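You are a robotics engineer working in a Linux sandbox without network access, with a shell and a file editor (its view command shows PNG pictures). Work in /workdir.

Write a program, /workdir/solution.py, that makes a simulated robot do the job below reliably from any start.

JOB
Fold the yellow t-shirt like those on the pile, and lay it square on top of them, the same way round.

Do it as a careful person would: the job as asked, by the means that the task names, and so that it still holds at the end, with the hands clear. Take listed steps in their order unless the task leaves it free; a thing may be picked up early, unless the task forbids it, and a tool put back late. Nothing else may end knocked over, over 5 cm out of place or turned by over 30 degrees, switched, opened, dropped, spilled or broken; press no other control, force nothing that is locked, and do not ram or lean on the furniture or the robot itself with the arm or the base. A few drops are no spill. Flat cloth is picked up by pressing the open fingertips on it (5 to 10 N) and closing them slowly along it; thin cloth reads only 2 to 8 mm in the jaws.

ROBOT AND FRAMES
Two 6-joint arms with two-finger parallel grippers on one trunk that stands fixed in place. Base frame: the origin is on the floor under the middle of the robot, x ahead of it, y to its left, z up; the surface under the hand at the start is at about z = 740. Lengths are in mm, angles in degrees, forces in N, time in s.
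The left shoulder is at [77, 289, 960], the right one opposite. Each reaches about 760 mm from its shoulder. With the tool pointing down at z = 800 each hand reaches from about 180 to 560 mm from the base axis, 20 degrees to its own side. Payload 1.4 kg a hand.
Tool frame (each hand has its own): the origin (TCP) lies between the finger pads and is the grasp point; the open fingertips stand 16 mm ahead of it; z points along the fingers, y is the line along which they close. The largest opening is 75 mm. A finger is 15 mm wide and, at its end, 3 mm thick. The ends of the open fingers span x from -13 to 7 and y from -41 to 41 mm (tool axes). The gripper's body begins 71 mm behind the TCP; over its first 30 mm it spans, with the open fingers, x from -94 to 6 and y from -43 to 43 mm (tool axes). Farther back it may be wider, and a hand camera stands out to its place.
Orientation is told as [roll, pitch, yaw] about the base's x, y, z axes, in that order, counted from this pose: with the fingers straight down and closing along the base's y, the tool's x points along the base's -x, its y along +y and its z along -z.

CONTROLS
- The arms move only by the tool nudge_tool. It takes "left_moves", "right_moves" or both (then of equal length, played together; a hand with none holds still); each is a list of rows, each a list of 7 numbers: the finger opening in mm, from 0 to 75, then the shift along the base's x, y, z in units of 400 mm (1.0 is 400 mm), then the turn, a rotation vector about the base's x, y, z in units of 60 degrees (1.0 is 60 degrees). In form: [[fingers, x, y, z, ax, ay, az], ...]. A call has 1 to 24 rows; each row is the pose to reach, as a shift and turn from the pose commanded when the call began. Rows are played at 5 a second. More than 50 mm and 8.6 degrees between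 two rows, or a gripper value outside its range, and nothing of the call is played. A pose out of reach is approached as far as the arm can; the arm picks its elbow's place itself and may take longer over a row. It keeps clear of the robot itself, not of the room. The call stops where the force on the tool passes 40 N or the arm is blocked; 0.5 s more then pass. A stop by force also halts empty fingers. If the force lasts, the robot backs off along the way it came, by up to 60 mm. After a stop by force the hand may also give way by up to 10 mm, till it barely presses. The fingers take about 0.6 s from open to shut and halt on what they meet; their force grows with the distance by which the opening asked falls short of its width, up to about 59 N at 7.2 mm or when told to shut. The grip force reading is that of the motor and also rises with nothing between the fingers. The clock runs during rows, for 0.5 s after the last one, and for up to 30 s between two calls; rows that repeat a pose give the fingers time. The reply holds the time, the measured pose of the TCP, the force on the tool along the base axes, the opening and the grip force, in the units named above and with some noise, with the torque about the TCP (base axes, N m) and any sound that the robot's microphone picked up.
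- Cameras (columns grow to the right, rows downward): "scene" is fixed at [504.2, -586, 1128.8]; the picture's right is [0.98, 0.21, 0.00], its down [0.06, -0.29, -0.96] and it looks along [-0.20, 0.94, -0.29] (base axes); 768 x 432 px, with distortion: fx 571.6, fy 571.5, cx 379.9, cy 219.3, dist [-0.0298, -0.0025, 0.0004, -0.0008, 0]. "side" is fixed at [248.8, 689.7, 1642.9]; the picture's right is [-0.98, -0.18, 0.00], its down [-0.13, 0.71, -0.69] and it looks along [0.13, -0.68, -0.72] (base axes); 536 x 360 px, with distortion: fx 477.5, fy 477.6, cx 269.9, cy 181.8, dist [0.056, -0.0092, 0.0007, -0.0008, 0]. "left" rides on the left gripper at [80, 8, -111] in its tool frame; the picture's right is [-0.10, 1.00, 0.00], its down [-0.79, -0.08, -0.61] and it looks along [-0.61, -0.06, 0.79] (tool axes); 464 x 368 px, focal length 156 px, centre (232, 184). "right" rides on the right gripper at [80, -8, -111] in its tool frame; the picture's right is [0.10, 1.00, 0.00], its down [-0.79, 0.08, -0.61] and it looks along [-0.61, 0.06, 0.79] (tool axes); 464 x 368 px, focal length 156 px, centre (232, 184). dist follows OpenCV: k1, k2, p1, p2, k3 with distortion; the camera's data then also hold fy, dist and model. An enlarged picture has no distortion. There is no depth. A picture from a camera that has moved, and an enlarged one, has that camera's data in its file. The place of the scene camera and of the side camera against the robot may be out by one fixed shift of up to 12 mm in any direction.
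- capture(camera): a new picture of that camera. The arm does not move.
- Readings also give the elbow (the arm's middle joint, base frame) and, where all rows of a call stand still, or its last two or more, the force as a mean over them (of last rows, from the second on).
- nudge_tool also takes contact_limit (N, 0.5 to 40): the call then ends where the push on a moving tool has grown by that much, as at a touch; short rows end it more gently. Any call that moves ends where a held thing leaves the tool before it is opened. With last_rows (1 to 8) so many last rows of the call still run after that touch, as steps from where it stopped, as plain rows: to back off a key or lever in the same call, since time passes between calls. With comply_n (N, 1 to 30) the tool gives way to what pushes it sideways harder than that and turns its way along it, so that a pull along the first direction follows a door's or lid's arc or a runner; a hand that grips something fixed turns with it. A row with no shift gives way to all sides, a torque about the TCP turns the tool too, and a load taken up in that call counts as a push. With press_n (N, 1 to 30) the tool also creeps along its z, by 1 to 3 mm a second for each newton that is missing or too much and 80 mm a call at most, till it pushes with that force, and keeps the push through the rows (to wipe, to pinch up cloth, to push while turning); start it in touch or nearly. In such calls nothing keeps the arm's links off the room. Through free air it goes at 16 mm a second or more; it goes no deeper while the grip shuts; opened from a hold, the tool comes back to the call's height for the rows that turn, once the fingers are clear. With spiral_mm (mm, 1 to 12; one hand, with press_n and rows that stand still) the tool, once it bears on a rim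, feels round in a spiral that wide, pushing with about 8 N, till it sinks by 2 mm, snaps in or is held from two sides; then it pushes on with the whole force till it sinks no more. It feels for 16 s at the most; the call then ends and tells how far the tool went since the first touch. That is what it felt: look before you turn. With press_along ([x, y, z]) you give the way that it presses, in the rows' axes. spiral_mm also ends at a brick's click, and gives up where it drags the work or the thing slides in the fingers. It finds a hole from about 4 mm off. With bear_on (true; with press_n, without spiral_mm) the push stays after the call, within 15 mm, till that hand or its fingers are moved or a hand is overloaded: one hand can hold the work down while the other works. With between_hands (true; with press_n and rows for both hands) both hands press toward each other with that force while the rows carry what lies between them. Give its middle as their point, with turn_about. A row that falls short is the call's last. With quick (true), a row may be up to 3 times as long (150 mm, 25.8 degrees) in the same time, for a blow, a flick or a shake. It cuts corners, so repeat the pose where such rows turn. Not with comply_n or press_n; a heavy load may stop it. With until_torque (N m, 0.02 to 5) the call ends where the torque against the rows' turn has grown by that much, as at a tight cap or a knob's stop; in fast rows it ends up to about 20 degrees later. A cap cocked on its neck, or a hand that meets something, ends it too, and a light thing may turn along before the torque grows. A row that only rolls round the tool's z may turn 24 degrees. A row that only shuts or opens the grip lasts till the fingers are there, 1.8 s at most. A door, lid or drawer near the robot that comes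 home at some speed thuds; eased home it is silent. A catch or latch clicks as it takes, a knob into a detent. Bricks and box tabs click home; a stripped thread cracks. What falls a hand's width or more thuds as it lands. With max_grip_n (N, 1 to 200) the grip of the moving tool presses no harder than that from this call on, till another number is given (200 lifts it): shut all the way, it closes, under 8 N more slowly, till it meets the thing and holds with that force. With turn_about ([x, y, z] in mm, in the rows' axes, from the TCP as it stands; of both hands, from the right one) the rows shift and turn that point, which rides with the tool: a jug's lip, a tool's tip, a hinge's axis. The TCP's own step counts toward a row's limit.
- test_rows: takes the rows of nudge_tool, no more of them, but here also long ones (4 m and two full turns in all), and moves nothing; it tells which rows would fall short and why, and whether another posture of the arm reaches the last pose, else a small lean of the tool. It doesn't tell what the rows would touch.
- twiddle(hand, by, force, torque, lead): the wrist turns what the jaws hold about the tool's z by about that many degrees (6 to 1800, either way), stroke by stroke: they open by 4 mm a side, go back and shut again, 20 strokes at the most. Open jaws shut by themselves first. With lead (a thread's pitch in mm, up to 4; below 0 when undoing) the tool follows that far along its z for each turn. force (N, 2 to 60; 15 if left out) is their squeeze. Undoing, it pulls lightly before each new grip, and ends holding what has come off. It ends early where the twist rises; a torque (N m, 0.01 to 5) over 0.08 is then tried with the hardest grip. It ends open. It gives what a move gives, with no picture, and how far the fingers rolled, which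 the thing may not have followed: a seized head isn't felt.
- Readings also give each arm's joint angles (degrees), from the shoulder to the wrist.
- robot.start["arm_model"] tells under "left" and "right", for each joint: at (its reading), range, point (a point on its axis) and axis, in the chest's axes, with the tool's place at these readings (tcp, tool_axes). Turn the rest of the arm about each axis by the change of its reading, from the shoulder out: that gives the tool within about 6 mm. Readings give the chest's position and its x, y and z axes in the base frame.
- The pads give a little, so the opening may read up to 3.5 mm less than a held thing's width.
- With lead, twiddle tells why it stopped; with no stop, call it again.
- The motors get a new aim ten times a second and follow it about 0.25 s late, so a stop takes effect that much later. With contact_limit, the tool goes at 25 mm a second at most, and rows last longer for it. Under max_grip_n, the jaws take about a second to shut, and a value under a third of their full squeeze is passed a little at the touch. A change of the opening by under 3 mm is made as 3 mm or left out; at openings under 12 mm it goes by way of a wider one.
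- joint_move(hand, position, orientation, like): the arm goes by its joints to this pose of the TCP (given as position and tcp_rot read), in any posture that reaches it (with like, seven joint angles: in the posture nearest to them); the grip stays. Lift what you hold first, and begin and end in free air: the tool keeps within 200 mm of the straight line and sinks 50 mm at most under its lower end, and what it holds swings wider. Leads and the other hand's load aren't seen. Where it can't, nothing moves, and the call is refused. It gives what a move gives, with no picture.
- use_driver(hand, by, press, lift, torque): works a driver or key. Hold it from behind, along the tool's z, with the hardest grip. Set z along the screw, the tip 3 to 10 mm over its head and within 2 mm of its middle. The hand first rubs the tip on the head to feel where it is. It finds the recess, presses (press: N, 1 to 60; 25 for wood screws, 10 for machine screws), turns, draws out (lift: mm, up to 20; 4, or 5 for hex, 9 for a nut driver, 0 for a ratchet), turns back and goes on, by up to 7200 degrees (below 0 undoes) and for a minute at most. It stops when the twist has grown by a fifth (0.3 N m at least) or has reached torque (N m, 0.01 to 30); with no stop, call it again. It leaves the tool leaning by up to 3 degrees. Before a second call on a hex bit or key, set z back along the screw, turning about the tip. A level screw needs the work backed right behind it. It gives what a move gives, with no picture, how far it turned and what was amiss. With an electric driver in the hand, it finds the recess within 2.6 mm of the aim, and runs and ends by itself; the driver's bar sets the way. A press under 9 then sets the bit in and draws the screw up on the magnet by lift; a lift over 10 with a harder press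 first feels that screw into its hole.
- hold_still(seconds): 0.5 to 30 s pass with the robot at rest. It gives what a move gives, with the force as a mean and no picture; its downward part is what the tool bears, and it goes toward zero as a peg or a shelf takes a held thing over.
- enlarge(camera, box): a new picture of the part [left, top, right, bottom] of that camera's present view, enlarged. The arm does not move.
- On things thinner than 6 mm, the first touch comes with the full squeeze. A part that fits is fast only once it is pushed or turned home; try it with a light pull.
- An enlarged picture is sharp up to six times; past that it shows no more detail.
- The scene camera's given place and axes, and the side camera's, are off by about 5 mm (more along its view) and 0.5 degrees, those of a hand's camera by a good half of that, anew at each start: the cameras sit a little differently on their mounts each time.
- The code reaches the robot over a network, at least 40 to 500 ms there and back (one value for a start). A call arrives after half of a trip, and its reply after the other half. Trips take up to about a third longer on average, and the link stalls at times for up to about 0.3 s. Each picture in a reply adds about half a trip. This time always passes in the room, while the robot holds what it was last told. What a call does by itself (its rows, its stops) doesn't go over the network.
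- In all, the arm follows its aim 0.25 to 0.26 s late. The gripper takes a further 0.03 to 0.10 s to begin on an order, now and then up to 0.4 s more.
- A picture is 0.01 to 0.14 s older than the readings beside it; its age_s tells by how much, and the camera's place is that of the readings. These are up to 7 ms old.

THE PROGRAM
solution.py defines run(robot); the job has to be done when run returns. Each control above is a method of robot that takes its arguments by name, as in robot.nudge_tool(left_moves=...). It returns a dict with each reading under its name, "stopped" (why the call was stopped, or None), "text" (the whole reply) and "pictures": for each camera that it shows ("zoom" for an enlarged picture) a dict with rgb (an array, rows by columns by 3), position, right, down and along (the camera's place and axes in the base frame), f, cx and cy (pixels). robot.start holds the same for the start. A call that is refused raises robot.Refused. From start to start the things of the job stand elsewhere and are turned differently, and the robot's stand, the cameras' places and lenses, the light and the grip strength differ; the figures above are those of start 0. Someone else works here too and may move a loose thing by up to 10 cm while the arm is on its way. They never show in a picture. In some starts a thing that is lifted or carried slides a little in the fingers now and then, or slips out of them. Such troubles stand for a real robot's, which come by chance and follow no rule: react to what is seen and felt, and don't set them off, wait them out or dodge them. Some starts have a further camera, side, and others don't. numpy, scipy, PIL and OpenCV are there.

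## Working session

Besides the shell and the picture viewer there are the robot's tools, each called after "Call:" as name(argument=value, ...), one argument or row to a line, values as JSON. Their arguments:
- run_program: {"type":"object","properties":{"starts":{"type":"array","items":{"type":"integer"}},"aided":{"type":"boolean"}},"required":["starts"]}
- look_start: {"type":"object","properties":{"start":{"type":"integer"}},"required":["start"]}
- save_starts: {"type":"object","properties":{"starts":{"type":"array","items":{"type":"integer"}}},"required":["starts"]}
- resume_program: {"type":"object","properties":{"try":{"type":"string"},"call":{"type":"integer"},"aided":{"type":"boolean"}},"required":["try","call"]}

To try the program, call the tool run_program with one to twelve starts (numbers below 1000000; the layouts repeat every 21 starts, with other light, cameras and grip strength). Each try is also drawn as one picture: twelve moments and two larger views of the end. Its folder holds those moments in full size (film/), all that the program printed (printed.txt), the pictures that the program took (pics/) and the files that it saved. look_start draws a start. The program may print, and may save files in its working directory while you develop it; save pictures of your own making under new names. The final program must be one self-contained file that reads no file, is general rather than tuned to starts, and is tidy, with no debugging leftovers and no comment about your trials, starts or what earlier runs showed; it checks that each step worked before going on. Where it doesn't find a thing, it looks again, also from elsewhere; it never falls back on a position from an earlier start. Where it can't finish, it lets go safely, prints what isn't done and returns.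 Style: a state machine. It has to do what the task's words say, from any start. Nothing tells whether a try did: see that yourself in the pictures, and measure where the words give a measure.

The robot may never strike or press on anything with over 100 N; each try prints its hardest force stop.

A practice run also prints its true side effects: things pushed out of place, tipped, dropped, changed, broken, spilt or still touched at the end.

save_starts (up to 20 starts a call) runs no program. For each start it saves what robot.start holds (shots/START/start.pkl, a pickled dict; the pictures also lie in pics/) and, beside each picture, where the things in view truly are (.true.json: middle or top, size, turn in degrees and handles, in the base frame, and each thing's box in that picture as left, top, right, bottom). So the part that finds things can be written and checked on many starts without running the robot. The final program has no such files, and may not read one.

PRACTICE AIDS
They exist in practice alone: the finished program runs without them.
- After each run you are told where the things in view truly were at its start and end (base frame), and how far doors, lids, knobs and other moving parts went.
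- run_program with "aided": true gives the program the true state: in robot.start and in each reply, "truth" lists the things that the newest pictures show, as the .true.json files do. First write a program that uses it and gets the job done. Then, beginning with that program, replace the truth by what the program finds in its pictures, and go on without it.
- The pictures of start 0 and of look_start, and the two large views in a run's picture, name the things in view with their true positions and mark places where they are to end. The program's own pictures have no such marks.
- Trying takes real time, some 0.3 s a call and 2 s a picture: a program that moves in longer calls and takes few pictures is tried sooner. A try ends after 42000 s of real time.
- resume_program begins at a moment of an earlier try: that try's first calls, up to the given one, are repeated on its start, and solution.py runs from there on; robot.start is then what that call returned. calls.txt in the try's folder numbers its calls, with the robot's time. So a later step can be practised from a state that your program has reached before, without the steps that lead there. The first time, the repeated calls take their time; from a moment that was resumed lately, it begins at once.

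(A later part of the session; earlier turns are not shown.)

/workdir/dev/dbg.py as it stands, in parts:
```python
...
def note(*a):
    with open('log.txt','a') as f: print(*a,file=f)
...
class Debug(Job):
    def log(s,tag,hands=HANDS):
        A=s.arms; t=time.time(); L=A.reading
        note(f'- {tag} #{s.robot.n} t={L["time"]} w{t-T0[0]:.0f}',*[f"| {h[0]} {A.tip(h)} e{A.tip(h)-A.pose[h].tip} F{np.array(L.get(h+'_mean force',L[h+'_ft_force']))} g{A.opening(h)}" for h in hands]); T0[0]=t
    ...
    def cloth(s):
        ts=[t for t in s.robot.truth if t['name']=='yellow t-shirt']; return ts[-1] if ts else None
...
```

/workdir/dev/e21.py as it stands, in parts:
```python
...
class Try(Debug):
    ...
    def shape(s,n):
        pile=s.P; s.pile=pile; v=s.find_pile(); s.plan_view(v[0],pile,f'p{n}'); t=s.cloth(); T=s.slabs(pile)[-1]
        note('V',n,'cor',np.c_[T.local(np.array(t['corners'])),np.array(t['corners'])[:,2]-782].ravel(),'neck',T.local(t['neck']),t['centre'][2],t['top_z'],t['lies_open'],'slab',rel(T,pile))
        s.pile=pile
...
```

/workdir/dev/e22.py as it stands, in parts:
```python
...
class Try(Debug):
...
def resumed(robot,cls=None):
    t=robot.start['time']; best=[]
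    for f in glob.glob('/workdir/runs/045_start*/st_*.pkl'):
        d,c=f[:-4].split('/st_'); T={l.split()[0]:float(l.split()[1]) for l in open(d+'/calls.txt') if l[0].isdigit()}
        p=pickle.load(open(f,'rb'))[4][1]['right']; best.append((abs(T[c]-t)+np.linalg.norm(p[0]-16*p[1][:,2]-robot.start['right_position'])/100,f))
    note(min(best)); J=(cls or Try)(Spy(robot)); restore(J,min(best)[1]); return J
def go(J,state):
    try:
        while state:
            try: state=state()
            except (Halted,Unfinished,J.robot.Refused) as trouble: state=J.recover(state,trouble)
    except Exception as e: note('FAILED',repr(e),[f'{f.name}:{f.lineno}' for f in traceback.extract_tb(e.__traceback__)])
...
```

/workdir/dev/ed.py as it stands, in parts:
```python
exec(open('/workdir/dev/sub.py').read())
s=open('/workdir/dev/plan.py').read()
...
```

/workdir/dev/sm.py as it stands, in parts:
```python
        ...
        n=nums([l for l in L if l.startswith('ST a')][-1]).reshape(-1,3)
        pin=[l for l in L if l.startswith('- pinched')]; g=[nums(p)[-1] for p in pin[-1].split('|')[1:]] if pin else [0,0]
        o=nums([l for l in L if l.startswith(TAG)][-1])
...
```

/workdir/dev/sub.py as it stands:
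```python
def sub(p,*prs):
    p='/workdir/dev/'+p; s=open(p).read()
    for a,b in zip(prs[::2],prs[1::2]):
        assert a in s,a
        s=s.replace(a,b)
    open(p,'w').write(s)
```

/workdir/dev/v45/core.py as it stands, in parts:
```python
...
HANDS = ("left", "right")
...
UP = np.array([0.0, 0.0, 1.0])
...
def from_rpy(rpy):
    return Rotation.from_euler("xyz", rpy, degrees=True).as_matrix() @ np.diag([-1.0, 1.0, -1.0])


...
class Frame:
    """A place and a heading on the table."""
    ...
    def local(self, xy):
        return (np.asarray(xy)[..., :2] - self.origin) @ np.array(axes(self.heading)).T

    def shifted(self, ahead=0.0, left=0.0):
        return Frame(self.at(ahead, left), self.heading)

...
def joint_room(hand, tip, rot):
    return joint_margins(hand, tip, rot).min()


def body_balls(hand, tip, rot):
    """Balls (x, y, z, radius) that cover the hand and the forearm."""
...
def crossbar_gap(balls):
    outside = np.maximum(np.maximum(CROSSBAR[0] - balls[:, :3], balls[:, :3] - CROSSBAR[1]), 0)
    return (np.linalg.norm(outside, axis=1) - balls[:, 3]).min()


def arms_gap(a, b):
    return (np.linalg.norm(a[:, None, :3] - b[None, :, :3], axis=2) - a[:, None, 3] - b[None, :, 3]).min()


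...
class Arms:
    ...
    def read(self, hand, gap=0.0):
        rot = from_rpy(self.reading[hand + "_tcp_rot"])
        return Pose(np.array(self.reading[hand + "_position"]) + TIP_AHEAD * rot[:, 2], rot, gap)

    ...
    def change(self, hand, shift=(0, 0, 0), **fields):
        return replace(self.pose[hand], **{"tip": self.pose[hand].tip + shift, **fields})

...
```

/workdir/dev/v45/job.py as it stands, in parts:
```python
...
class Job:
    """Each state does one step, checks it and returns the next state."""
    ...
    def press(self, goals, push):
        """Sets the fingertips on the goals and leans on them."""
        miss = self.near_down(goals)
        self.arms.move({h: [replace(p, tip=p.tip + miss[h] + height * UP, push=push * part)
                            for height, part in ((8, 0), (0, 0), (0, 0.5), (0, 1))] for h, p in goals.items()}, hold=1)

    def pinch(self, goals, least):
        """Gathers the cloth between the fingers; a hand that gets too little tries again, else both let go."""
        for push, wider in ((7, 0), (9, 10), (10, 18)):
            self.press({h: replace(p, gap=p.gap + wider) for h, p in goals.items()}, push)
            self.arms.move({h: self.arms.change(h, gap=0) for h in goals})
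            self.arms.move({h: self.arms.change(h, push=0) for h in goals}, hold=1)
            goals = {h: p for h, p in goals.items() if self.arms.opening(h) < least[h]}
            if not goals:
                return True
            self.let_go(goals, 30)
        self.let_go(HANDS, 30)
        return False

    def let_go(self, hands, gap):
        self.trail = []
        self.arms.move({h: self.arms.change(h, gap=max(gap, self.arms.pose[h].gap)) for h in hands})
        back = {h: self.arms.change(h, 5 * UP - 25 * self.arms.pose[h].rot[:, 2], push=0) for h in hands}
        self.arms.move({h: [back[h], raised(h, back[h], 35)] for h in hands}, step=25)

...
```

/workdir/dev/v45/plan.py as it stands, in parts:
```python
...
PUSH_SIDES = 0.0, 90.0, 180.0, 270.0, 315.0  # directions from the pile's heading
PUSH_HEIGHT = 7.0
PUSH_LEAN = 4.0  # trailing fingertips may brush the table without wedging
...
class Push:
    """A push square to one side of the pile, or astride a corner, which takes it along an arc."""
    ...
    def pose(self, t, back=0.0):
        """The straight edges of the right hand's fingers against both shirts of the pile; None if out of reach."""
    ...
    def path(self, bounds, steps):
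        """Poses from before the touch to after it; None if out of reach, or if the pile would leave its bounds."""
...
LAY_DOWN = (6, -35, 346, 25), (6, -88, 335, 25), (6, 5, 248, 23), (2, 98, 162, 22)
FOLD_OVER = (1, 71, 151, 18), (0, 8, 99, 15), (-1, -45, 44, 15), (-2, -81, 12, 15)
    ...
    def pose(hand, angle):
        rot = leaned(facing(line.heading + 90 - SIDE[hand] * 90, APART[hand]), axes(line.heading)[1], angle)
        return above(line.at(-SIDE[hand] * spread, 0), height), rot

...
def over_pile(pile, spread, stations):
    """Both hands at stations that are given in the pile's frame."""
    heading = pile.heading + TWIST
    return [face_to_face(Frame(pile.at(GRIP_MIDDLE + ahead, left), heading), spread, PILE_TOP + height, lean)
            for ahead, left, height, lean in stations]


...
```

```bash
cd /workdir; for r in 052 053 054 055 056; do grep -E "^(left|right)_(position|finger_gap)" runs/${r}_start52508/log.txt | head -4 | tr '\n' ' '; echo; done
python3 - <<'E'
import cv2,glob,numpy as np
rows=[]
for r in ('051','052','053','054','055','056'):
    d=f'/workdir/runs/{r}_start52508/pics/'
    ims=[cv2.imread(sorted(glob.glob(d+f'*_{c}.png'))[-1]) for c in ('right','scene','side')]
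    rows.append(np.hstack([cv2.resize(i,(int(i.shape[1]*368/i.shape[0]),368)) for i in ims]))
cv2.imwrite('/workdir/dev/t.png',np.vstack(rows))
E
```

```text
left_position: [375.7, 179.7, 761.8] left_finger_gap: 5.7 right_position: [479.7, 67.4, 757.8] right_finger_gap: 6.2 
left_position: [359.0, -75.9, 1133.8] left_finger_gap: 5.7 right_position: [442.6, -190.6, 1133.9] right_finger_gap: 5.2 
left_position: [314.6, -156.9, 818.6] left_finger_gap: 5.5 right_position: [397.3, -269.4, 809.8] right_finger_gap: 5.2 
left_position: [315.3, -155.8, 816.6] left_finger_gap: 5.2 right_position: [395.9, -269.9, 807.1] right_finger_gap: 4.9 
left_position: [301.2, -149.4, 872.1] left_finger_gap: 24.2 right_position: [391.1, -280.5, 867.5] right_finger_gap: 23.9 
```

View /workdir/dev/t.png

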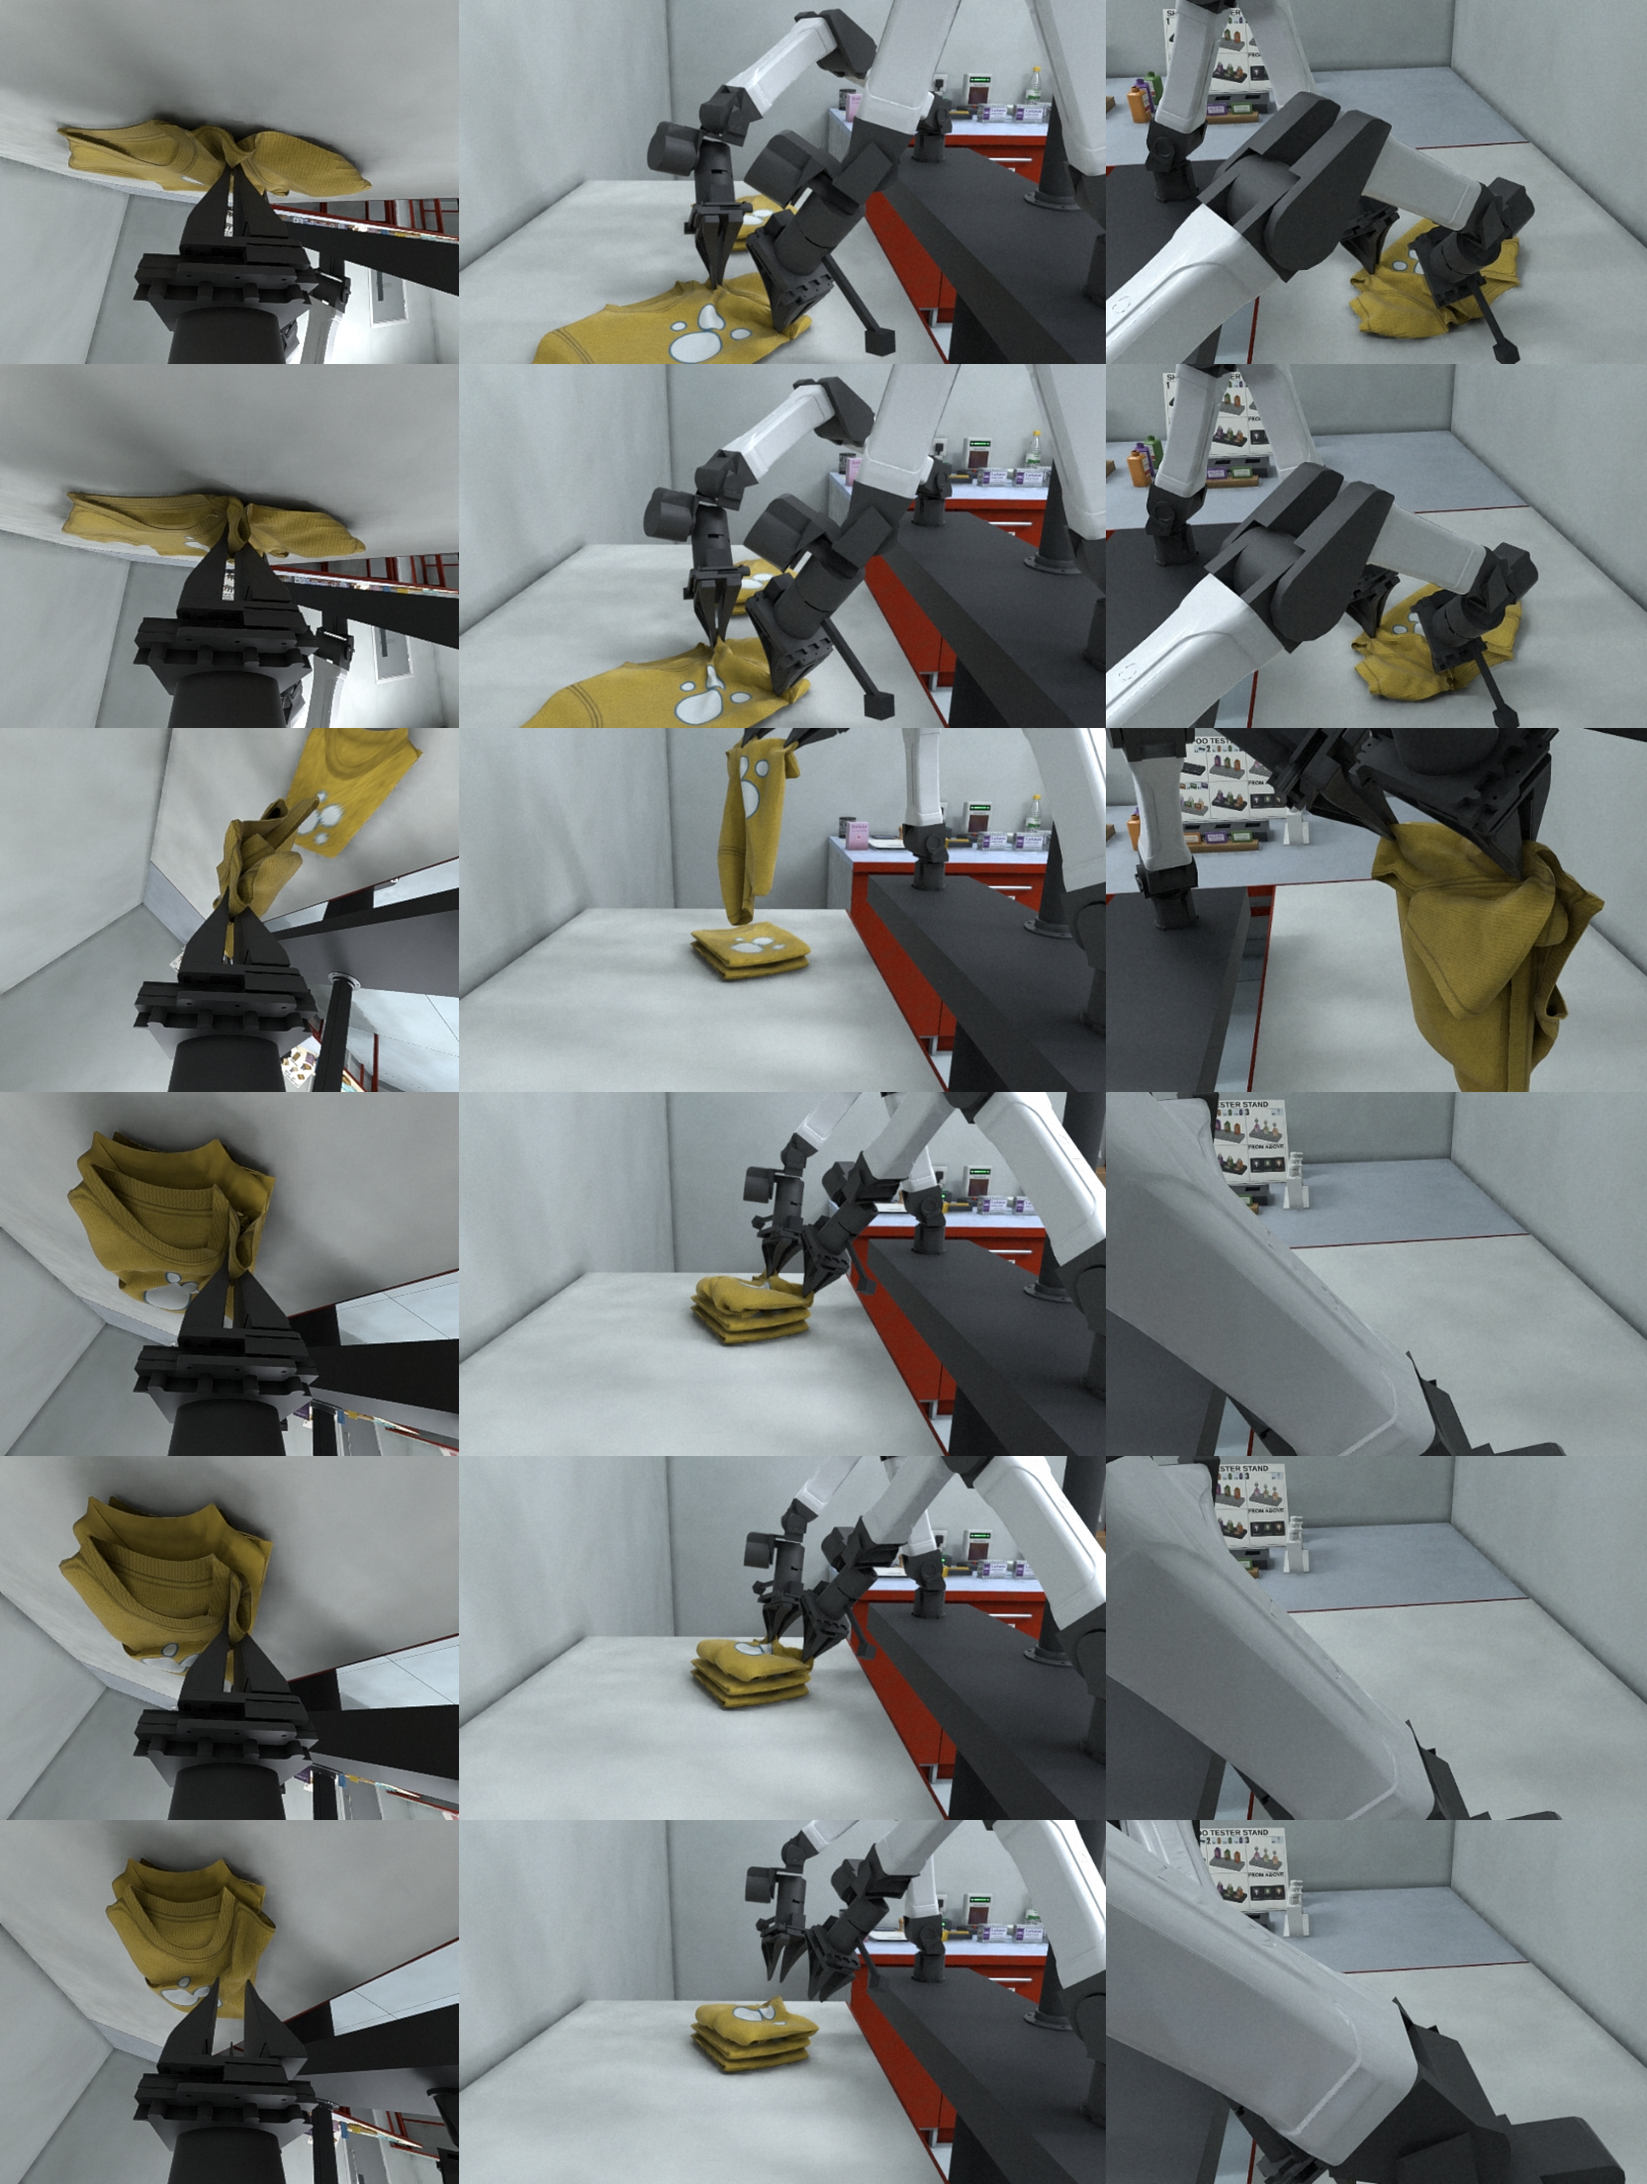

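```bash
cd /workdir; for d in runs/036_* runs/045_*; do python3 - $d <<'E'
import sys
L=[l.split() for l in open(sys.argv[1]+'/calls.txt') if l[0].isdigit()]
caps=[int(l[0]) for l in L if l[3]=='capture']; pairs=[c for c in caps if c+1 in caps]
nxt=lambda c:min(x for x in caps if x>c+1)-c
print(sys.argv[1][5:],[(c,nxt(c)) for c in pairs[1:]])
E
done; for d in runs/033_* runs/035_*; do echo -n "${d##*start}: "; grep -E "^- (pinched|pressed|opening)" $d/log.txt | sed -E 's/ t=[0-9.]+ w[0-9]+//; s/\[[^]]*\] e\[[^]]*\] F//g' | grep -E "pinched" | sed -E 's/- pinched//; s/\[[^]]*\]//g' | tr '\n' ' '; grep -h "see halved" $d/log.txt | head -1 | sed -E 's/see halved shirt #[0-9]+//; s/moved.*corners//' | cut -c1-110; done
```

```text
036_start31501 [(5, 12), (40, 22)]
036_start31502 [(5, 12), (39, 22)]
036_start31503 [(5, 12), (47, 22)]
036_start8400 [(5, 12), (55, 22)]
036_start8410 [(5, 12), (48, 22)]
036_start8411 [(5, 12), (47, 22)]
036_start8414 [(5, 12), (39, 22)]
036_start8415 [(5, 12), (40, 22)]
036_start8416 [(5, 12), (31, 22)]
036_start8417 [(5, 12), (39, 22)]
036_start8418 [(5, 12), (40, 22)]
036_start8420 [(5, 12), (39, 22)]
045_start52504 [(5, 12), (47, 25)]
045_start52505 [(5, 12), (39, 25)]
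045_start52506 [(5, 12), (39, 25)]
045_start52507 [(5, 12), (39, 25)]
045_start52508 [(5, 18), (45, 31)]
045_start52509 [(5, 12), (47, 25)]
045_start52511 [(5, 12), (39, 25)]
045_start52512 [(5, 12), (39, 25)]
045_start52513 [(5, 12), (31, 25)]
045_start52519 [(5, 12), (40, 25)]
045_start63011 [(5, 12), (47, 25)]
045_start63016 [(5, 12), (39, 25)]
4200:  #10 | l  g3.6 | r  g3.6  #52 | l  g7.3 | r  g3.7  (492 173 -51) 0.76 0.99  [  96.  148.   62. -133.   -7. -180.  -12.  185.] neck [105.   5.] top 773.0
4209:  #10 | l  g3.0 | r  g3.4  #52 | l  g5.3 | r  g5.7  (492 165 -53) 0.79 1.00  [  86.  154.   66. -149.   -9. -185.   -7.  204.] neck [105.  -0.] top 771.0
4210:  #10 | l  g3.3 | r  g3.0  #45 | l  g4.5 | r  g6.0  (488 168 -52) 0.78 1.00  [  88.  158.   81. -154.  -14. -186.   22.  184.] neck [106.   6.] top 772.0
4211:  #10 | l  g2.9 | r  g3.5  #52 | l  g4.6 | r  g6.8  (493 159 -53) 0.82 0.98  [  73.  169.   94. -153.  -11. -178.   -8.  188.] neck [98.  1.] top 767.0
4212:  #10 | l  g3.3 | r  g3.6  #44 | l  g3.6 | r  g5.9  (488 167 -53) 0.78 0.99  [  88.  161.   57. -133.  -13. -180.   -6.  190.] neck [107.   1.] top 771.0
4213:  #10 | l  g3.6 | r  g3.9  #36 | l  g7.1 | r  g4.9  (489 168 -51) 0.81 0.98  [  91.  159.   74. -152.   -7. -188.  -12.  184.] neck [102.   4.] top 768.0
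4214:  #10 | l  g3.5 | r  g3.2  #44 | l  g5.4 | r  g7.0  (487 170 -52) 0.77 0.92  [ 100.  174.   97. -127.   -4. -200.    1.  191.] neck [103.   7.] top 767.0
4215:  #10 | l  g4.1 | r  g3.4  #45 | l  g4.8 | r  g5.1  (483 165 -51) 0.79 0.96  [  94.  158.   54. -141.  -14. -175.    3.  182.] neck [107.   1.] top 764.0
4216:  #10 | l  g4.2 | r  g4.0  #36 | l  g3.5 | r  g4.6  (489 166 -52) 0.78 0.97  [  66.  180.   95. -134.  -12. -163.  -11.  180.] neck [100.  -1.] top 765.0
4217:  #10 | l  g3.2 | r  g2.9  #44 | l  g3.5 | r  g5.1  (492 167 -52) 0.76 0.95  [  87.  166.   86. -139.  -16. -186.   -6.  183.] neck [104.   5.] top 769.0
4218:  #10 | l  g4.1 | r  g3.6  #45 | l  g4.2 | r  g6.0  (486 164 -52) 0.80 0.89  [  63.  173.   66. -140.  -11. -174.   -1.  178.] neck [109.  -2.] top 765.0
4220:  #10 | l  g3.2 | r  g2.9  #44 | l  g6.5 | r  g7.9  (490 170 -49) 0.80 0.91  [  91.  146.   48. -152.  -15. -189.   23.  175.] neck [108.   2.] top 766.0
6301:  #10 | l  g3.7 | r  g3.7  #45 | l  g8.8 | r  g5.1  (488 166 -52) 0.79 0.98  [  90.  166.   80. -155.  -14. -183.    0.  176.] neck [102.   4.] top 769.0
6302:  #10 | l  g3.8 | r  g3.8  #44 | l  g7.3 | r  g7.7  (486 167 -51) 0.77 0.91  [ 100.  155.  101. -153.   -3. -185.  -13.  180.] neck [103.   7.] top 771.0
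6303:  #10 | l  g4.0 | r  g4.6  #52 | l  g5.3 | r  g6.3  (485 168 -52) 0.77 0.96  [  99.  169.   68. -147.  -14. -176.  -15.  184.] neck [99.  3.] top 766.0
6304:  #10 | l  g2.9 | r  g2.9  #52 | l  g7.2 | r  g5.8  (489 168 -52) 0.77 1.00  [  91.  154.   78. -158.   -2. -181.   -2.  170.] neck [109.  -3.] top 766.0
6305:  #10 | l  g4.0 | r  g3.4  #44 | l  g5.9 | r  g7.1  (487 166 -52) 0.76 0.98  [  83.  148.   66. -150.   -5. -178.   18.  195.] neck [98.  3.] top 765.0
6306:  #10 | l  g3.8 | r  g2.9  #52 | l  g3.8 | r  g8.1  (491 173 -51) 0.75 0.95  [  80.  163.   59. -153.   -5. -200.   38.  177.] neck [99.  2.] top 768.0
6307:  #10 | l  g3.5 | r  g3.5  #44 | l  g3.8 | r  g5.9  (488 171 -52) 0.79 0.96  [ 100.  171.   46. -139.   -4. -182.  -14.  179.] neck [101.   8.] top 768.0
6308:  #10 | l  g3.1 | r  g3.8  #60 | l  g6.7 | r  g6.7  (493 165 -50) 0.82 0.96  [  90.  154.   78. -158.   -4. -189.    2.  181.] neck [108.   6.] top 771.0
6309:  #10 | l  g3.7 | r  g3.2  #44 | l  g6.7 | r  g4.8  (496 163 -54) 0.78 0.98  [  38.  167.   99. -147.  -18. -165.   20.  181.] neck [93.  1.] top 763.0
6312:  #10 | l  g4.7 | r  g3.4  #44 | l  g4.7 | r  g8.1  (486 168 -53) 0.81 0.97  [  84.  159.   77. -145.   -9. -183.   -8.  196.] neck [111.   2.] top 773.0
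6313:  #10 | l  g4.0 | r  g4.0  #36 | l  g6.6 | r  g7.0  (484 167 -51) 0.79 0.96  [  98.  158.   82. -151.   -9. -176.    6.  186.] neck [109.   2.] top 765.0
6319:  #10 | l  g3.2 | r  g4.1  #45 | l  g7.2 | r  g6.1  (484 168 -51) 0.75 0.95  [  91.  178.   86. -140.   -9. -178.   26.  186.] neck [107.   6.] top 767.0
```

Call:
resume_program(
  try="045_start52508",
  call=8,
  aided=true,
)

```text
start 52508: the program ran to its end; ended at 17 s after 4 calls; force stops 0; side effects: kid tee is still touched; picture: runs/057_start52508/film.png
truly, at the start (base frame, mm): yellow t-shirt middle [501.0, 146.0, 742.0], its own corners (two of the hem, then the upper outer ends) [[250.0, 281.0, 742.0], [293.0, -49.0, 742.0], [647.0, -90.0, 743.0], [582.0, 411.0, 743.0]], the middle of its top edge [702.0, 172.0, 742.0], 100% lying open; folded yellow t-shirt middle [453.0, -330.0, 771.0], turned -88.0 degrees; folded yellow t-shirt middle [451.0, -327.0, 750.0], turned -91.0 degrees
truly, at the end (base frame, mm): yellow t-shirt middle [501.0, 146.0, 742.0], its own corners (two of the hem, then the upper outer ends) [[250.0, 281.0, 742.0], [293.0, -49.0, 742.0], [647.0, -90.0, 742.0], [581.0, 411.0, 742.0]], the middle of its top edge [702.0, 172.0, 742.0], 100% lying open; folded yellow t-shirt middle [451.0, -327.0, 750.0], turned -91.0 degrees; folded yellow t-shirt middle [453.0, -330.0, 771.0], turned -88.0 degrees
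```

Call:
resume_program(
  try="045_start52508",
  call=10,
  aided=true,
)

```text
start 52508: the program ran to its end; ended at 20 s after 4 calls; force stops 0; side effects: kid tee is still touched; picture: runs/058_start52508/film.png
truly, at the start (base frame, mm): yellow t-shirt middle [501.0, 146.0, 742.0], its own corners (two of the hem, then the upper outer ends) [[250.0, 281.0, 742.0], [293.0, -49.0, 742.0], [647.0, -90.0, 743.0], [582.0, 411.0, 743.0]], the middle of its top edge [702.0, 172.0, 742.0], 100% lying open; folded yellow t-shirt middle [453.0, -330.0, 771.0], turned -88.0 degrees; folded yellow t-shirt middle [451.0, -327.0, 750.0], turned -91.0 degrees
truly, at the end (base frame, mm): yellow t-shirt middle [500.0, 146.0, 743.0], its own corners (two of the hem, then the upper outer ends) [[269.0, 286.0, 742.0], [309.0, -45.0, 742.0], [640.0, -89.0, 742.0], [558.0, 407.0, 742.0]], the middle of its top edge [688.0, 174.0, 742.0], 99% lying open; folded yellow t-shirt middle [451.0, -327.0, 750.0], turned -91.0 degrees; folded yellow t-shirt middle [453.0, -330.0, 771.0], turned -88.0 degrees
```

Call:
resume_program(
  try="045_start52508",
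  call=16,
  aided=true,
)

```text
start 52508: the program ran to its end; ended at 33 s after 4 calls; force stops 0; side effects: kid tee is still touched; picture: runs/059_start52508/film.png
truly, at the start (base frame, mm): yellow t-shirt middle [501.0, 146.0, 742.0], its own corners (two of the hem, then the upper outer ends) [[250.0, 281.0, 742.0], [293.0, -49.0, 742.0], [647.0, -90.0, 743.0], [582.0, 411.0, 743.0]], the middle of its top edge [702.0, 172.0, 742.0], 100% lying open; folded yellow t-shirt middle [453.0, -330.0, 771.0], turned -88.0 degrees; folded yellow t-shirt middle [451.0, -327.0, 750.0], turned -91.0 degrees
truly, at the end (base frame, mm): yellow t-shirt middle [499.0, 143.0, 743.0], its own corners (two of the hem, then the upper outer ends) [[270.0, 277.0, 742.0], [328.0, -51.0, 742.0], [613.0, -96.0, 742.0], [563.0, 403.0, 742.0]], the middle of its top edge [680.0, 163.0, 742.0], 95% lying open; folded yellow t-shirt middle [451.0, -327.0, 750.0], turned -91.0 degrees; folded yellow t-shirt middle [453.0, -330.0, 771.0], turned -88.0 degrees
```

```bash
cd /workdir; for r in 057 058 059; do head -17 runs/${r}_start52508/log.txt | grep -E "^(left|right)_(position|finger_gap|tcp_rot|ft_force|mean|joint)" | tr '\n' ' '; echo; done
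python3 - <<'E'
import cv2,glob,numpy as np
rows=[]
for r in ('057','058','059'):
    d=f'/workdir/runs/{r}_start52508/pics/'
    ims=[cv2.imread(sorted(glob.glob(d+f'*_{c}.png'))[-1]) for c in ('right','scene','side')]
    rows.append(np.hstack([cv2.resize(i,(int(i.shape[1]*368/i.shape[0]),368)) for i in ims]))
cv2.imwrite('/workdir/dev/t.png',np.vstack(rows))
E
grep -h -E "^- pressed" runs/035_*/log.txt | grep "#8 " | cut -c1-150
```

```text
left_position: [473.5, 284.6, 756.4] left_tcp_rot: [0.3, -0.4, 103.0] left_ft_force: [-2.7, 0.9, 9.1] left_finger_gap: 40.0 left_joint angles: [-3.8, 44.4, 0.0, 96.4, 39.6, 90.4, 99.3] right_position: [517.2, -17.9, 755.8] right_tcp_rot: [-2.1, -26.2, 100.7] right_ft_force: [-0.8, -0.4, 10.9] right_finger_gap: 39.3 right_joint angles: [28.4, 67.1, 0.0, 51.8, 50.5, 65.9, -69.5] 
left_position: [475.5, 282.8, 757.6] left_tcp_rot: [0.0, 0.3, 103.0] left_ft_force: [-5.0, 0.2, 4.2] left_finger_gap: 3.4 left_joint angles: [-3.8, 44.3, 0.0, 96.3, 39.4, 89.7, 99.2] right_position: [516.5, -15.3, 755.7] right_tcp_rot: [-1.9, -26.9, 100.6] right_ft_force: [1.0, 0.7, 4.1] right_finger_gap: 1.8 right_joint angles: [28.5, 67.2, 0.0, 51.6, 50.4, 65.2, -69.2] 
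left_position: [476.2, 282.5, 757.7] left_tcp_rot: [-0.1, 0.3, 103.0] left_ft_force: [-3.4, 0.2, 3.5] left_finger_gap: 3.4 left_joint angles: [-3.7, 44.4, 0.0, 96.2, 39.3, 89.7, 99.3] right_position: [515.7, -15.0, 755.2] right_tcp_rot: [-2.2, -27.7, 100.3] right_ft_force: [-3.6, -2.1, 5.5] right_finger_gap: 3.4 right_joint angles: [28.4, 66.3, 0.0, 53.7, 48.5, 64.6, -68.8] 
- pressed #8 t=16.2 w62 | l [404. 118. 741.] e[-7.  2. -5.] F[-3.  0. 11.] g40.1 | r [ 455. -168.  742.] e[-3.  1. -2.] F[ 2.  2. 10.] g39.4
- pressed #8 t=14.1 w58 | l [529. 213. 738.] e[-5.  3. -6.] F[-1.  1.  8.] g39.9 | r [464. -71. 741.] e[-5. -2. -5.] F[-4. -1. 10.] g40.2
- pressed #8 t=17.7 w52 | l [529. 196. 738.] e[-4.  1. -6.] F[ 2. -0.  9.] g39.9 | r [534. -97. 737.] e[-6. -3. -6.] F[ 0.  0. 10.] g39.9
- pressed #8 t=13.8 w40 | l [511. 268. 737.] e[-4. -2. -7.] F[ 1. -0.  8.] g39.6 | r [470. -20. 740.] e[-4. -4. -5.] F[-1. -1. 10.] g39.6
- pressed #8 t=15.6 w55 | l [494. 194. 739.] e[-4. -0. -6.] F[ 1. -1.  7.] g40.0 | r [468. -95. 740.] e[-4. -2. -6.] F[ 2.  0. 10.] g39.4
- pressed #8 t=18.5 w55 | l [471. 272. 740.] e[-1.  2. -5.] F[-2.  0.  8.] g40.0 | r [467. -19. 741.] e[-4. -2. -5.] F[-6. -3. 10.] g38.9
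- pressed #8 t=18.0 w63 | l [458. 222. 740.] e[-3.  1. -4.] F[-3.  1.  9.] g39.9 | r [463. -69. 742.] e[-6. -2. -3.] F[-6. -3. 11.] g39.9
- pressed #8 t=16.1 w38 | l [467. 289. 739.] e[-6. -2. -6.] F[-0.  0.  9.] g38.9 | r [509.  -0. 741.] e[-5. -3. -4.] F[ 1.  1. 12.] g40.1
- pressed #8 t=17.3 w49 | l [431. 164. 740.] e[-5.  0. -5.] F[-0. -2.  9.] g40.0 | r [ 495. -119.  741.] e[-3. -1. -4.] F[ 3.  0. 10.] g40.0
- pressed #8 t=14.7 w46 | l [487. 305. 739.] e[-3.  0. -6.] F[4. 1. 8.] g40.0 | r [451.  16. 741.] e[-5. -2. -5.] F[ 3.  1. 10.] g40.3
- pressed #8 t=15.4 w47 | l [516.  85. 737.] e[-5.  2. -8.] F[-0. -0.  8.] g40.0 | r [ 534. -206.  739.] e[-7.  1. -5.] F[ 1.  1. 10.] g39.8
- pressed #8 t=15.4 w61 | l [421. 156. 740.] e[-5. -1. -4.] F[ 1. -1. 11.] g39.1 | r [ 490. -127.  741.] e[-3. -0. -5.] F[2. 3. 9.] g40.0
```

View /workdir/dev/t.png

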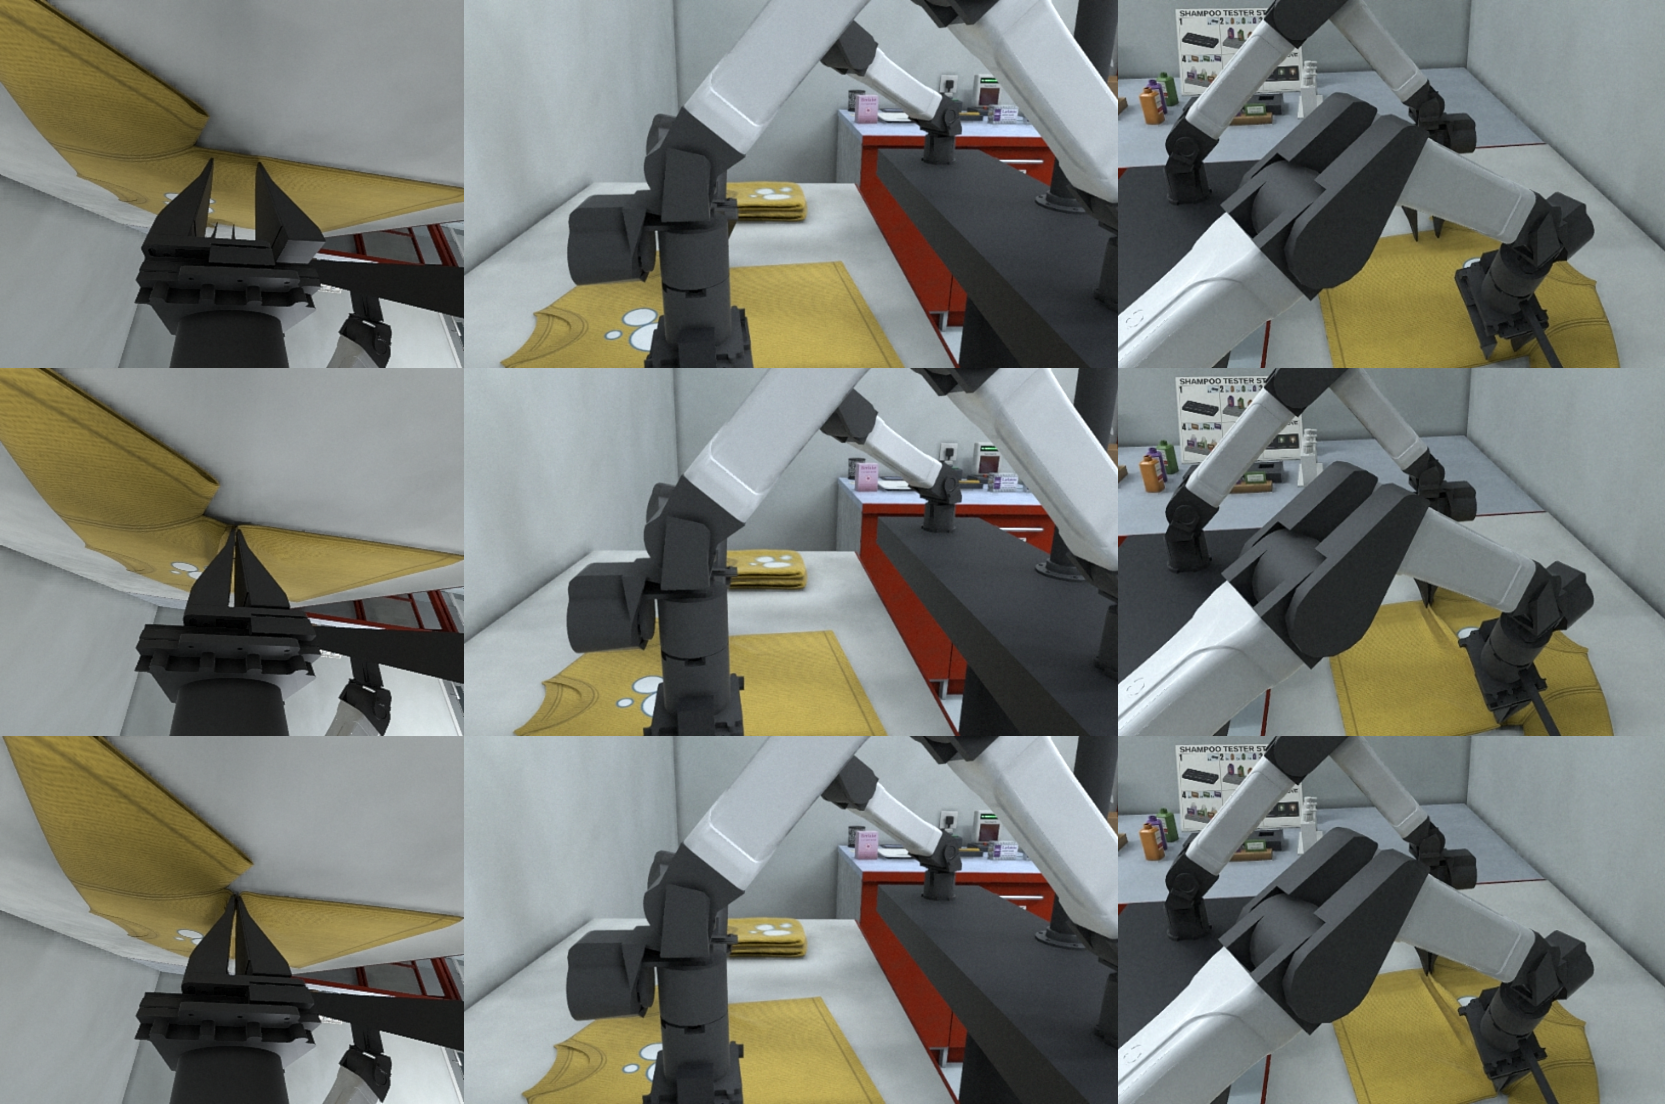

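```bash
cd /workdir; python3 - <<'E'
exec(open('/workdir/dev/sub.py').read())
sub('job.py','''        """Gathers the cloth between the fingers; a hand that gets too little tries again, else both let go."""
        for push, wider in ((7, 0), (9, 10), (10, 18)):
            self.press({h: replace(p, gap=p.gap + wider) for h, p in goals.items()}, push)
            self.arms.move({h: self.arms.change(h, gap=0) for h in goals})
''','''        """Gathers the cloth between the fingers; a hand that gets too little spreads it again and presses harder."""
        self.press(goals, 7)
        for push in (10, 13, 13):
            self.arms.move({h: self.arms.change(h, gap=0) for h in goals})
''','''            self.let_go(goals, 30)
        self.let_go(HANDS, 30)
''','''            self.arms.move({h: [self.arms.change(h, push=push, gap=p.gap * part) for part in (0, 0, 0.3, 0.6, 0.8, 1)]
                            for h, p in goals.items()}, hold=1)
        self.let_go(HANDS, 30)
''')
sub('plan.py','PUSH_HEIGHT = 7.0','PUSH_HEIGHT = 11.0')
E
cat > dev/e26.py <<'E'
class Try2(Try):
    def pinch(s,goals,least):
        move=s.arms.move; F=s.halved or s.shirt
        def logged(*a,**k):
            move(*a,**k); s.robot.capture(camera='scene'); t=s.cloth(); s.log('step',goals); note('   own',F.local(np.array(t['own_corners'])).ravel(),'neck',F.local(t['neck']))
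        s.arms.move=logged; r=Job.pinch(s,goals,LEAST); del s.arms.move; return r
    def halve(s): return None
    def fold_onto_pile(s): return None
    def grip_shirt(s):
        if s.attempts['x']: return None
        s.attempts['x']=1; return Try.grip_shirt(s)
LEAST={'left':2.0,'right':9}
def run(robot):
    J=resumed(robot,Try2); go(J,J.grip_shirt)
E
dev/mk.sh dev/core.py dev/see.py dev/plan.py dev/job.py dev/dbg.py dev/e18.py dev/e22.py dev/e26.py
```

```text
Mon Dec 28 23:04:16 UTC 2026
```

Call:
resume_program(
  try="045_start52508",
  call=4,
  aided=true,
)

```text
start 52508: the program ran to its end; ended at 49 s after 28 calls; force stops 0; side effects: none; picture: runs/060_start52508/film.png
truly, at the start (base frame, mm): yellow t-shirt middle [501.0, 146.0, 742.0], its own corners (two of the hem, then the upper outer ends) [[250.0, 281.0, 742.0], [293.0, -49.0, 742.0], [647.0, -90.0, 743.0], [582.0, 411.0, 743.0]], the middle of its top edge [702.0, 172.0, 742.0], 100% lying open; folded yellow t-shirt middle [453.0, -330.0, 771.0], turned -88.0 degrees; folded yellow t-shirt middle [451.0, -327.0, 750.0], turned -91.0 degrees
truly, at the end (base frame, mm): yellow t-shirt middle [500.0, 144.0, 743.0], its own corners (two of the hem, then the upper outer ends) [[265.0, 281.0, 742.0], [309.0, -48.0, 742.0], [638.0, -93.0, 742.0], [564.0, 405.0, 742.0]], the middle of its top edge [691.0, 169.0, 742.0], 100% lying open; folded yellow t-shirt middle [451.0, -327.0, 750.0], turned -91.0 degrees; folded yellow t-shirt middle [453.0, -330.0, 771.0], turned -88.0 degrees
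```

```bash
cd /workdir; cat runs/060_start52508/log.txt | cut -c1-200
```

```text
(np.float64(0.04390277352428411), '/workdir/runs/045_start52508/st_4.pkl')
== grip_shirt
see shirt #6 (491 137 8) 0.64 1.00 moved (7 -8 0) corners [-219.  175. -222. -157.  123. -246.  127.  259.] neck [214.   6.] top 748.0 [ 0.8 -0.5 -4.7 -3.3  0.4 -1.9]
- step #8 t=13.7 w15 | l [466. 278. 755.] e[-6. -2. -3.] F[0. 1. 2.] g40.0 | r [511.  -8. 756.] e[ 0. -2. -2.] F[2. 1. 3.] g39.3
   own [-219.  175. -222. -157.  123. -246.  127.  259.] neck [214.   6.]
- near #8 t=13.7 w0 | l [466. 278. 755.] e[-6. -2. -3.] F[0. 1. 2.] g40.0 | r [511.  -8. 756.] e[ 0. -2. -2.] F[2. 1. 3.] g39.3
miss {'left': array([5., 2., 2.]), 'right': array([-0.,  1.,  2.])}
- step #10 t=15.5 w12 | l [470. 280. 739.] e[-6. -3. -5.] F[-1. -0.  9.] g40.0 | r [510.  -9. 741.] e[-1. -3. -3.] F[-2. -1. 10.] g39.3
   own [-219.  175. -222. -157.  123. -246.  127.  259.] neck [214.   6.]
- pressed #10 t=15.5 w0 | l [470. 280. 739.] e[-6. -3. -5.] F[-1. -0.  9.] g40.0 | r [510.  -9. 741.] e[-1. -3. -3.] F[-2. -1. 10.] g39.3
- step #12 t=21.3 w79 | l [472. 279. 739.] e[-4. -3. -5.] F[-1.  0.  9.] g3.4 | r [507.  -7. 740.] e[-3. -2. -4.] F[ 1.  0. 11.] g3.6
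   own [-202.  176. -205. -157.  119. -242.   99.  260.] neck [200.  13.]
- step #14 t=22.5 w21 | l [472. 278. 740.] e[-4. -4. -4.] F[-5. -0.  5.] g3.4 | r [508.  -5. 741.] e[-3. -0. -3.] F[-2. -1.  5.] g3.6
   own [-202.  176. -205. -157.  119. -242.   99.  260.] neck [200.  13.]
- step #16 t=25.1 w45 | l [473. 278. 741.] e[-3. -5. -4.] F[-4. -0.  4.] g3.4 | r [515.  -4. 741.] e[ 5.  1. -3.] F[-3. -2. 13.] g39.8
   own [-202.  177. -205. -156.  118. -240.   99.  260.] neck [201.  14.]
- step #18 t=30.9 w125 | l [473. 278. 741.] e[-3. -5. -4.] F[-4. -0.  3.] g3.4 | r [508.  -5. 739.] e[-2. -0. -4.] F[ 2.  1. 14.] g3.6
   own [-202.  176. -203. -157.  117. -240.   99.  260.] neck [201.  14.]
- step #20 t=32.2 w30 | l [473. 278. 741.] e[-3. -5. -3.] F[-4.  0.  4.] g3.4 | r [510.  -3. 741.] e[-1.  2. -3.] F[-4. -3.  5.] g3.6
   own [-202.  176. -203. -157.  117. -240.   99.  260.] neck [201.  14.]
- step #22 t=35.0 w52 | l [473. 278. 741.] e[-3. -5. -3.] F[-4. -0.  3.] g3.4 | r [518.  -1. 740.] e[ 8.  4. -3.] F[ 3.  0. 17.] g39.8
   own [-201.  177. -204. -157.  117. -239.   98.  260.] neck [202.  15.]
- step #24 t=37.2 w40 | l [473. 278. 741.] e[-2. -5. -3.] F[-4. -0.  3.] g3.4 | r [510.  -2. 738.] e[-1.  3. -5.] F[ 1. -0. 17.] g2.9
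   own [-201.  174. -199. -159.  117. -239.   98.  260.] neck [202.  14.]
- step #26 t=38.6 w28 | l [474. 278. 741.] e[-2. -5. -3.] F[-4. -1.  4.] g3.4 | r [512.  -0. 741.] e[ 1.  5. -3.] F[5. 2. 4.] g2.9
   own [-201.  174. -199. -159.  117. -239.   98.  260.] neck [202.  14.]
- step #28 t=41.4 w48 | l [474. 278. 741.] e[-2. -5. -3.] F[-4.  0.  3.] g3.4 | r [519.  -1. 740.] e[ 9.  4. -4.] F[-3. -1. 15.] g39.5
   own [-201.  175. -200. -158.  117. -239.   98.  260.] neck [202.  15.]
- opening #28 t=41.4 w0 | l [474. 278. 741.] e[-2. -5. -3.] F[-4.  0.  3.] g3.4 | r [519.  -1. 740.] e[ 9.  4. -4.] F[-3. -1. 15.] g39.5
- step #30 t=47.2 w70 | l [474. 278. 741.] e[-2. -5. -3.] F[-1.  0.  3.] g30.4 | r [519.  -1. 740.] e[ 9.  4. -4.] F[-4. -2. 15.] g39.5
   own [-203.  173. -200. -159.  117. -239.  102.  258.] neck [205.  12.]
- step #32 t=49.0 w19 | l [480. 279. 808.] e[ 4. -4. -1.] F[-0.  0. -4.] g30.4 | r [507. -16. 798.] e[-6.  0. -8.] F[ 6.  4. -1.] g39.8
   own [-204.  173. -206. -159.  114. -248.  109.  255.] neck [202.   4.]
```

```bash
cd /workdir; cp dev/v45/job.py dev/job.py; python3 - <<'E'
exec(open('/workdir/dev/sub.py').read())
sub('job.py','''        """Gathers the cloth between the fingers; a hand that gets too little tries again, else both let go."""
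        for push, wider in ((7, 0), (9, 10), (10, 18)):
            self.press({h: replace(p, gap=p.gap + wider) for h, p in goals.items()}, push)
''','''        """Gathers the cloth between the fingers; a hand that gets too little gathers a bit more, else both let go."""
        for push, most in ((7, 75), (9, 32), (10, 36)):
            self.press({h: replace(p, gap=min(p.gap, most)) for h, p in goals.items()}, push)
''')
E
dev/mk.sh dev/core.py dev/see.py dev/plan.py dev/job.py; export OMP_NUM_THREADS=1; python3 - <<'E'
import sys; sys.path.insert(0,'/workdir'); from solution import *
np.set_printoptions(precision=0,suppress=True,linewidth=200)
for P in (Frame(np.array([435.,-199]),-63),Frame(np.array([443.,-208]),-67),Frame(np.array([428.,-205]),-78),Frame(np.array([455.,-205]),-62)):
  for sh in (0,5):
    out=[]
    for S in over_pile(P.shifted(sh),72,LAY_DOWN+FOLD_OVER):
        out.append('%.0f/%.0f/%.0f/%.0f'%(joint_room('left',S['left'].tip,S['left'].rot),np.degrees(np.arccos(-S['left'].rot[2,2])),arms_gap(*[body_balls(h,p.tip,p.rot) for h,p in S.items()]),min(crossbar_gap(body_balls(h,p.tip,p.rot)) for h,p in S.items())))
    print(P.origin,P.heading,sh,*out)
rot=from_rpy([-1.1,-3.4,148.1]); tip=np.array([275.9,-50.2,805.4])+16*rot[:,2]; b=body_balls('right',tip,rot)
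print(crossbar_gap(b), [round(crossbar_gap(x[None])) for x in b])
p=Push(Frame(np.array([441.,-157]),8.),315,130,-8)
for back in (56,0):
    q=p.pose(0,back); print(q.tip,np.degrees(np.arccos(-q.rot[2,2])),[round(crossbar_gap(body_balls('right',q.tip+h*UP,q.rot))) for h in (0,16,40,85)])
E
```

```text
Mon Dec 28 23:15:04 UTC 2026
[ 435. -199.] -63 0 9/67/60/263 6/68/43/239 6/42/52/237 26/41/54/232 29/40/54/209 40/39/53/137 47/39/52/72 49/39/52/37
[ 435. -199.] -63 5 6/67/60/264 8/70/46/234 7/45/54/233 24/41/54/234 27/40/53/211 38/39/53/139 46/39/52/74 47/39/52/39
[ 443. -208.] -67 0 9/66/60/270 6/66/56/252 7/45/54/244 19/41/54/247 22/40/54/230 37/39/54/157 46/39/53/93 49/39/52/57
[ 443. -208.] -67 5 7/66/58/266 8/67/55/247 7/47/56/242 16/41/54/243 20/40/54/232 35/39/53/159 44/39/52/95 47/39/52/59
[ 428. -205.] -78 0 7/56/55/278 5/52/54/267 12/42/54/264 16/41/54/244 21/40/54/250 40/39/54/183 54/39/54/118 59/39/54/81
[ 428. -205.] -78 5 9/58/54/278 7/54/55/267 10/42/54/264 14/41/54/240 20/40/54/247 39/39/54/184 52/39/54/119 58/39/54/82
[ 455. -205.] -62 0 6/69/61/263 9/71/45/231 6/50/52/233 18/41/53/246 21/40/53/223 34/39/52/151 42/39/52/88 43/39/52/54
[ 455. -205.] -62 5 8/71/62/258 6/71/42/231 6/52/51/232 16/41/53/243 19/40/53/225 32/39/52/153 40/39/52/91 42/39/53/57
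30.77801664049158 [89, 115, 180, 156, 78, 109, 63, 86, 55, 31, 81, 54, 108, 80, 121, 135, 286, 250, 220, 193, 168]
[294. -64. 760.] 3.99999999999995 [40, 44, 56, 89]
[338. -97. 751.] 3.99999999999995 [85, 85, 91, 113]
```

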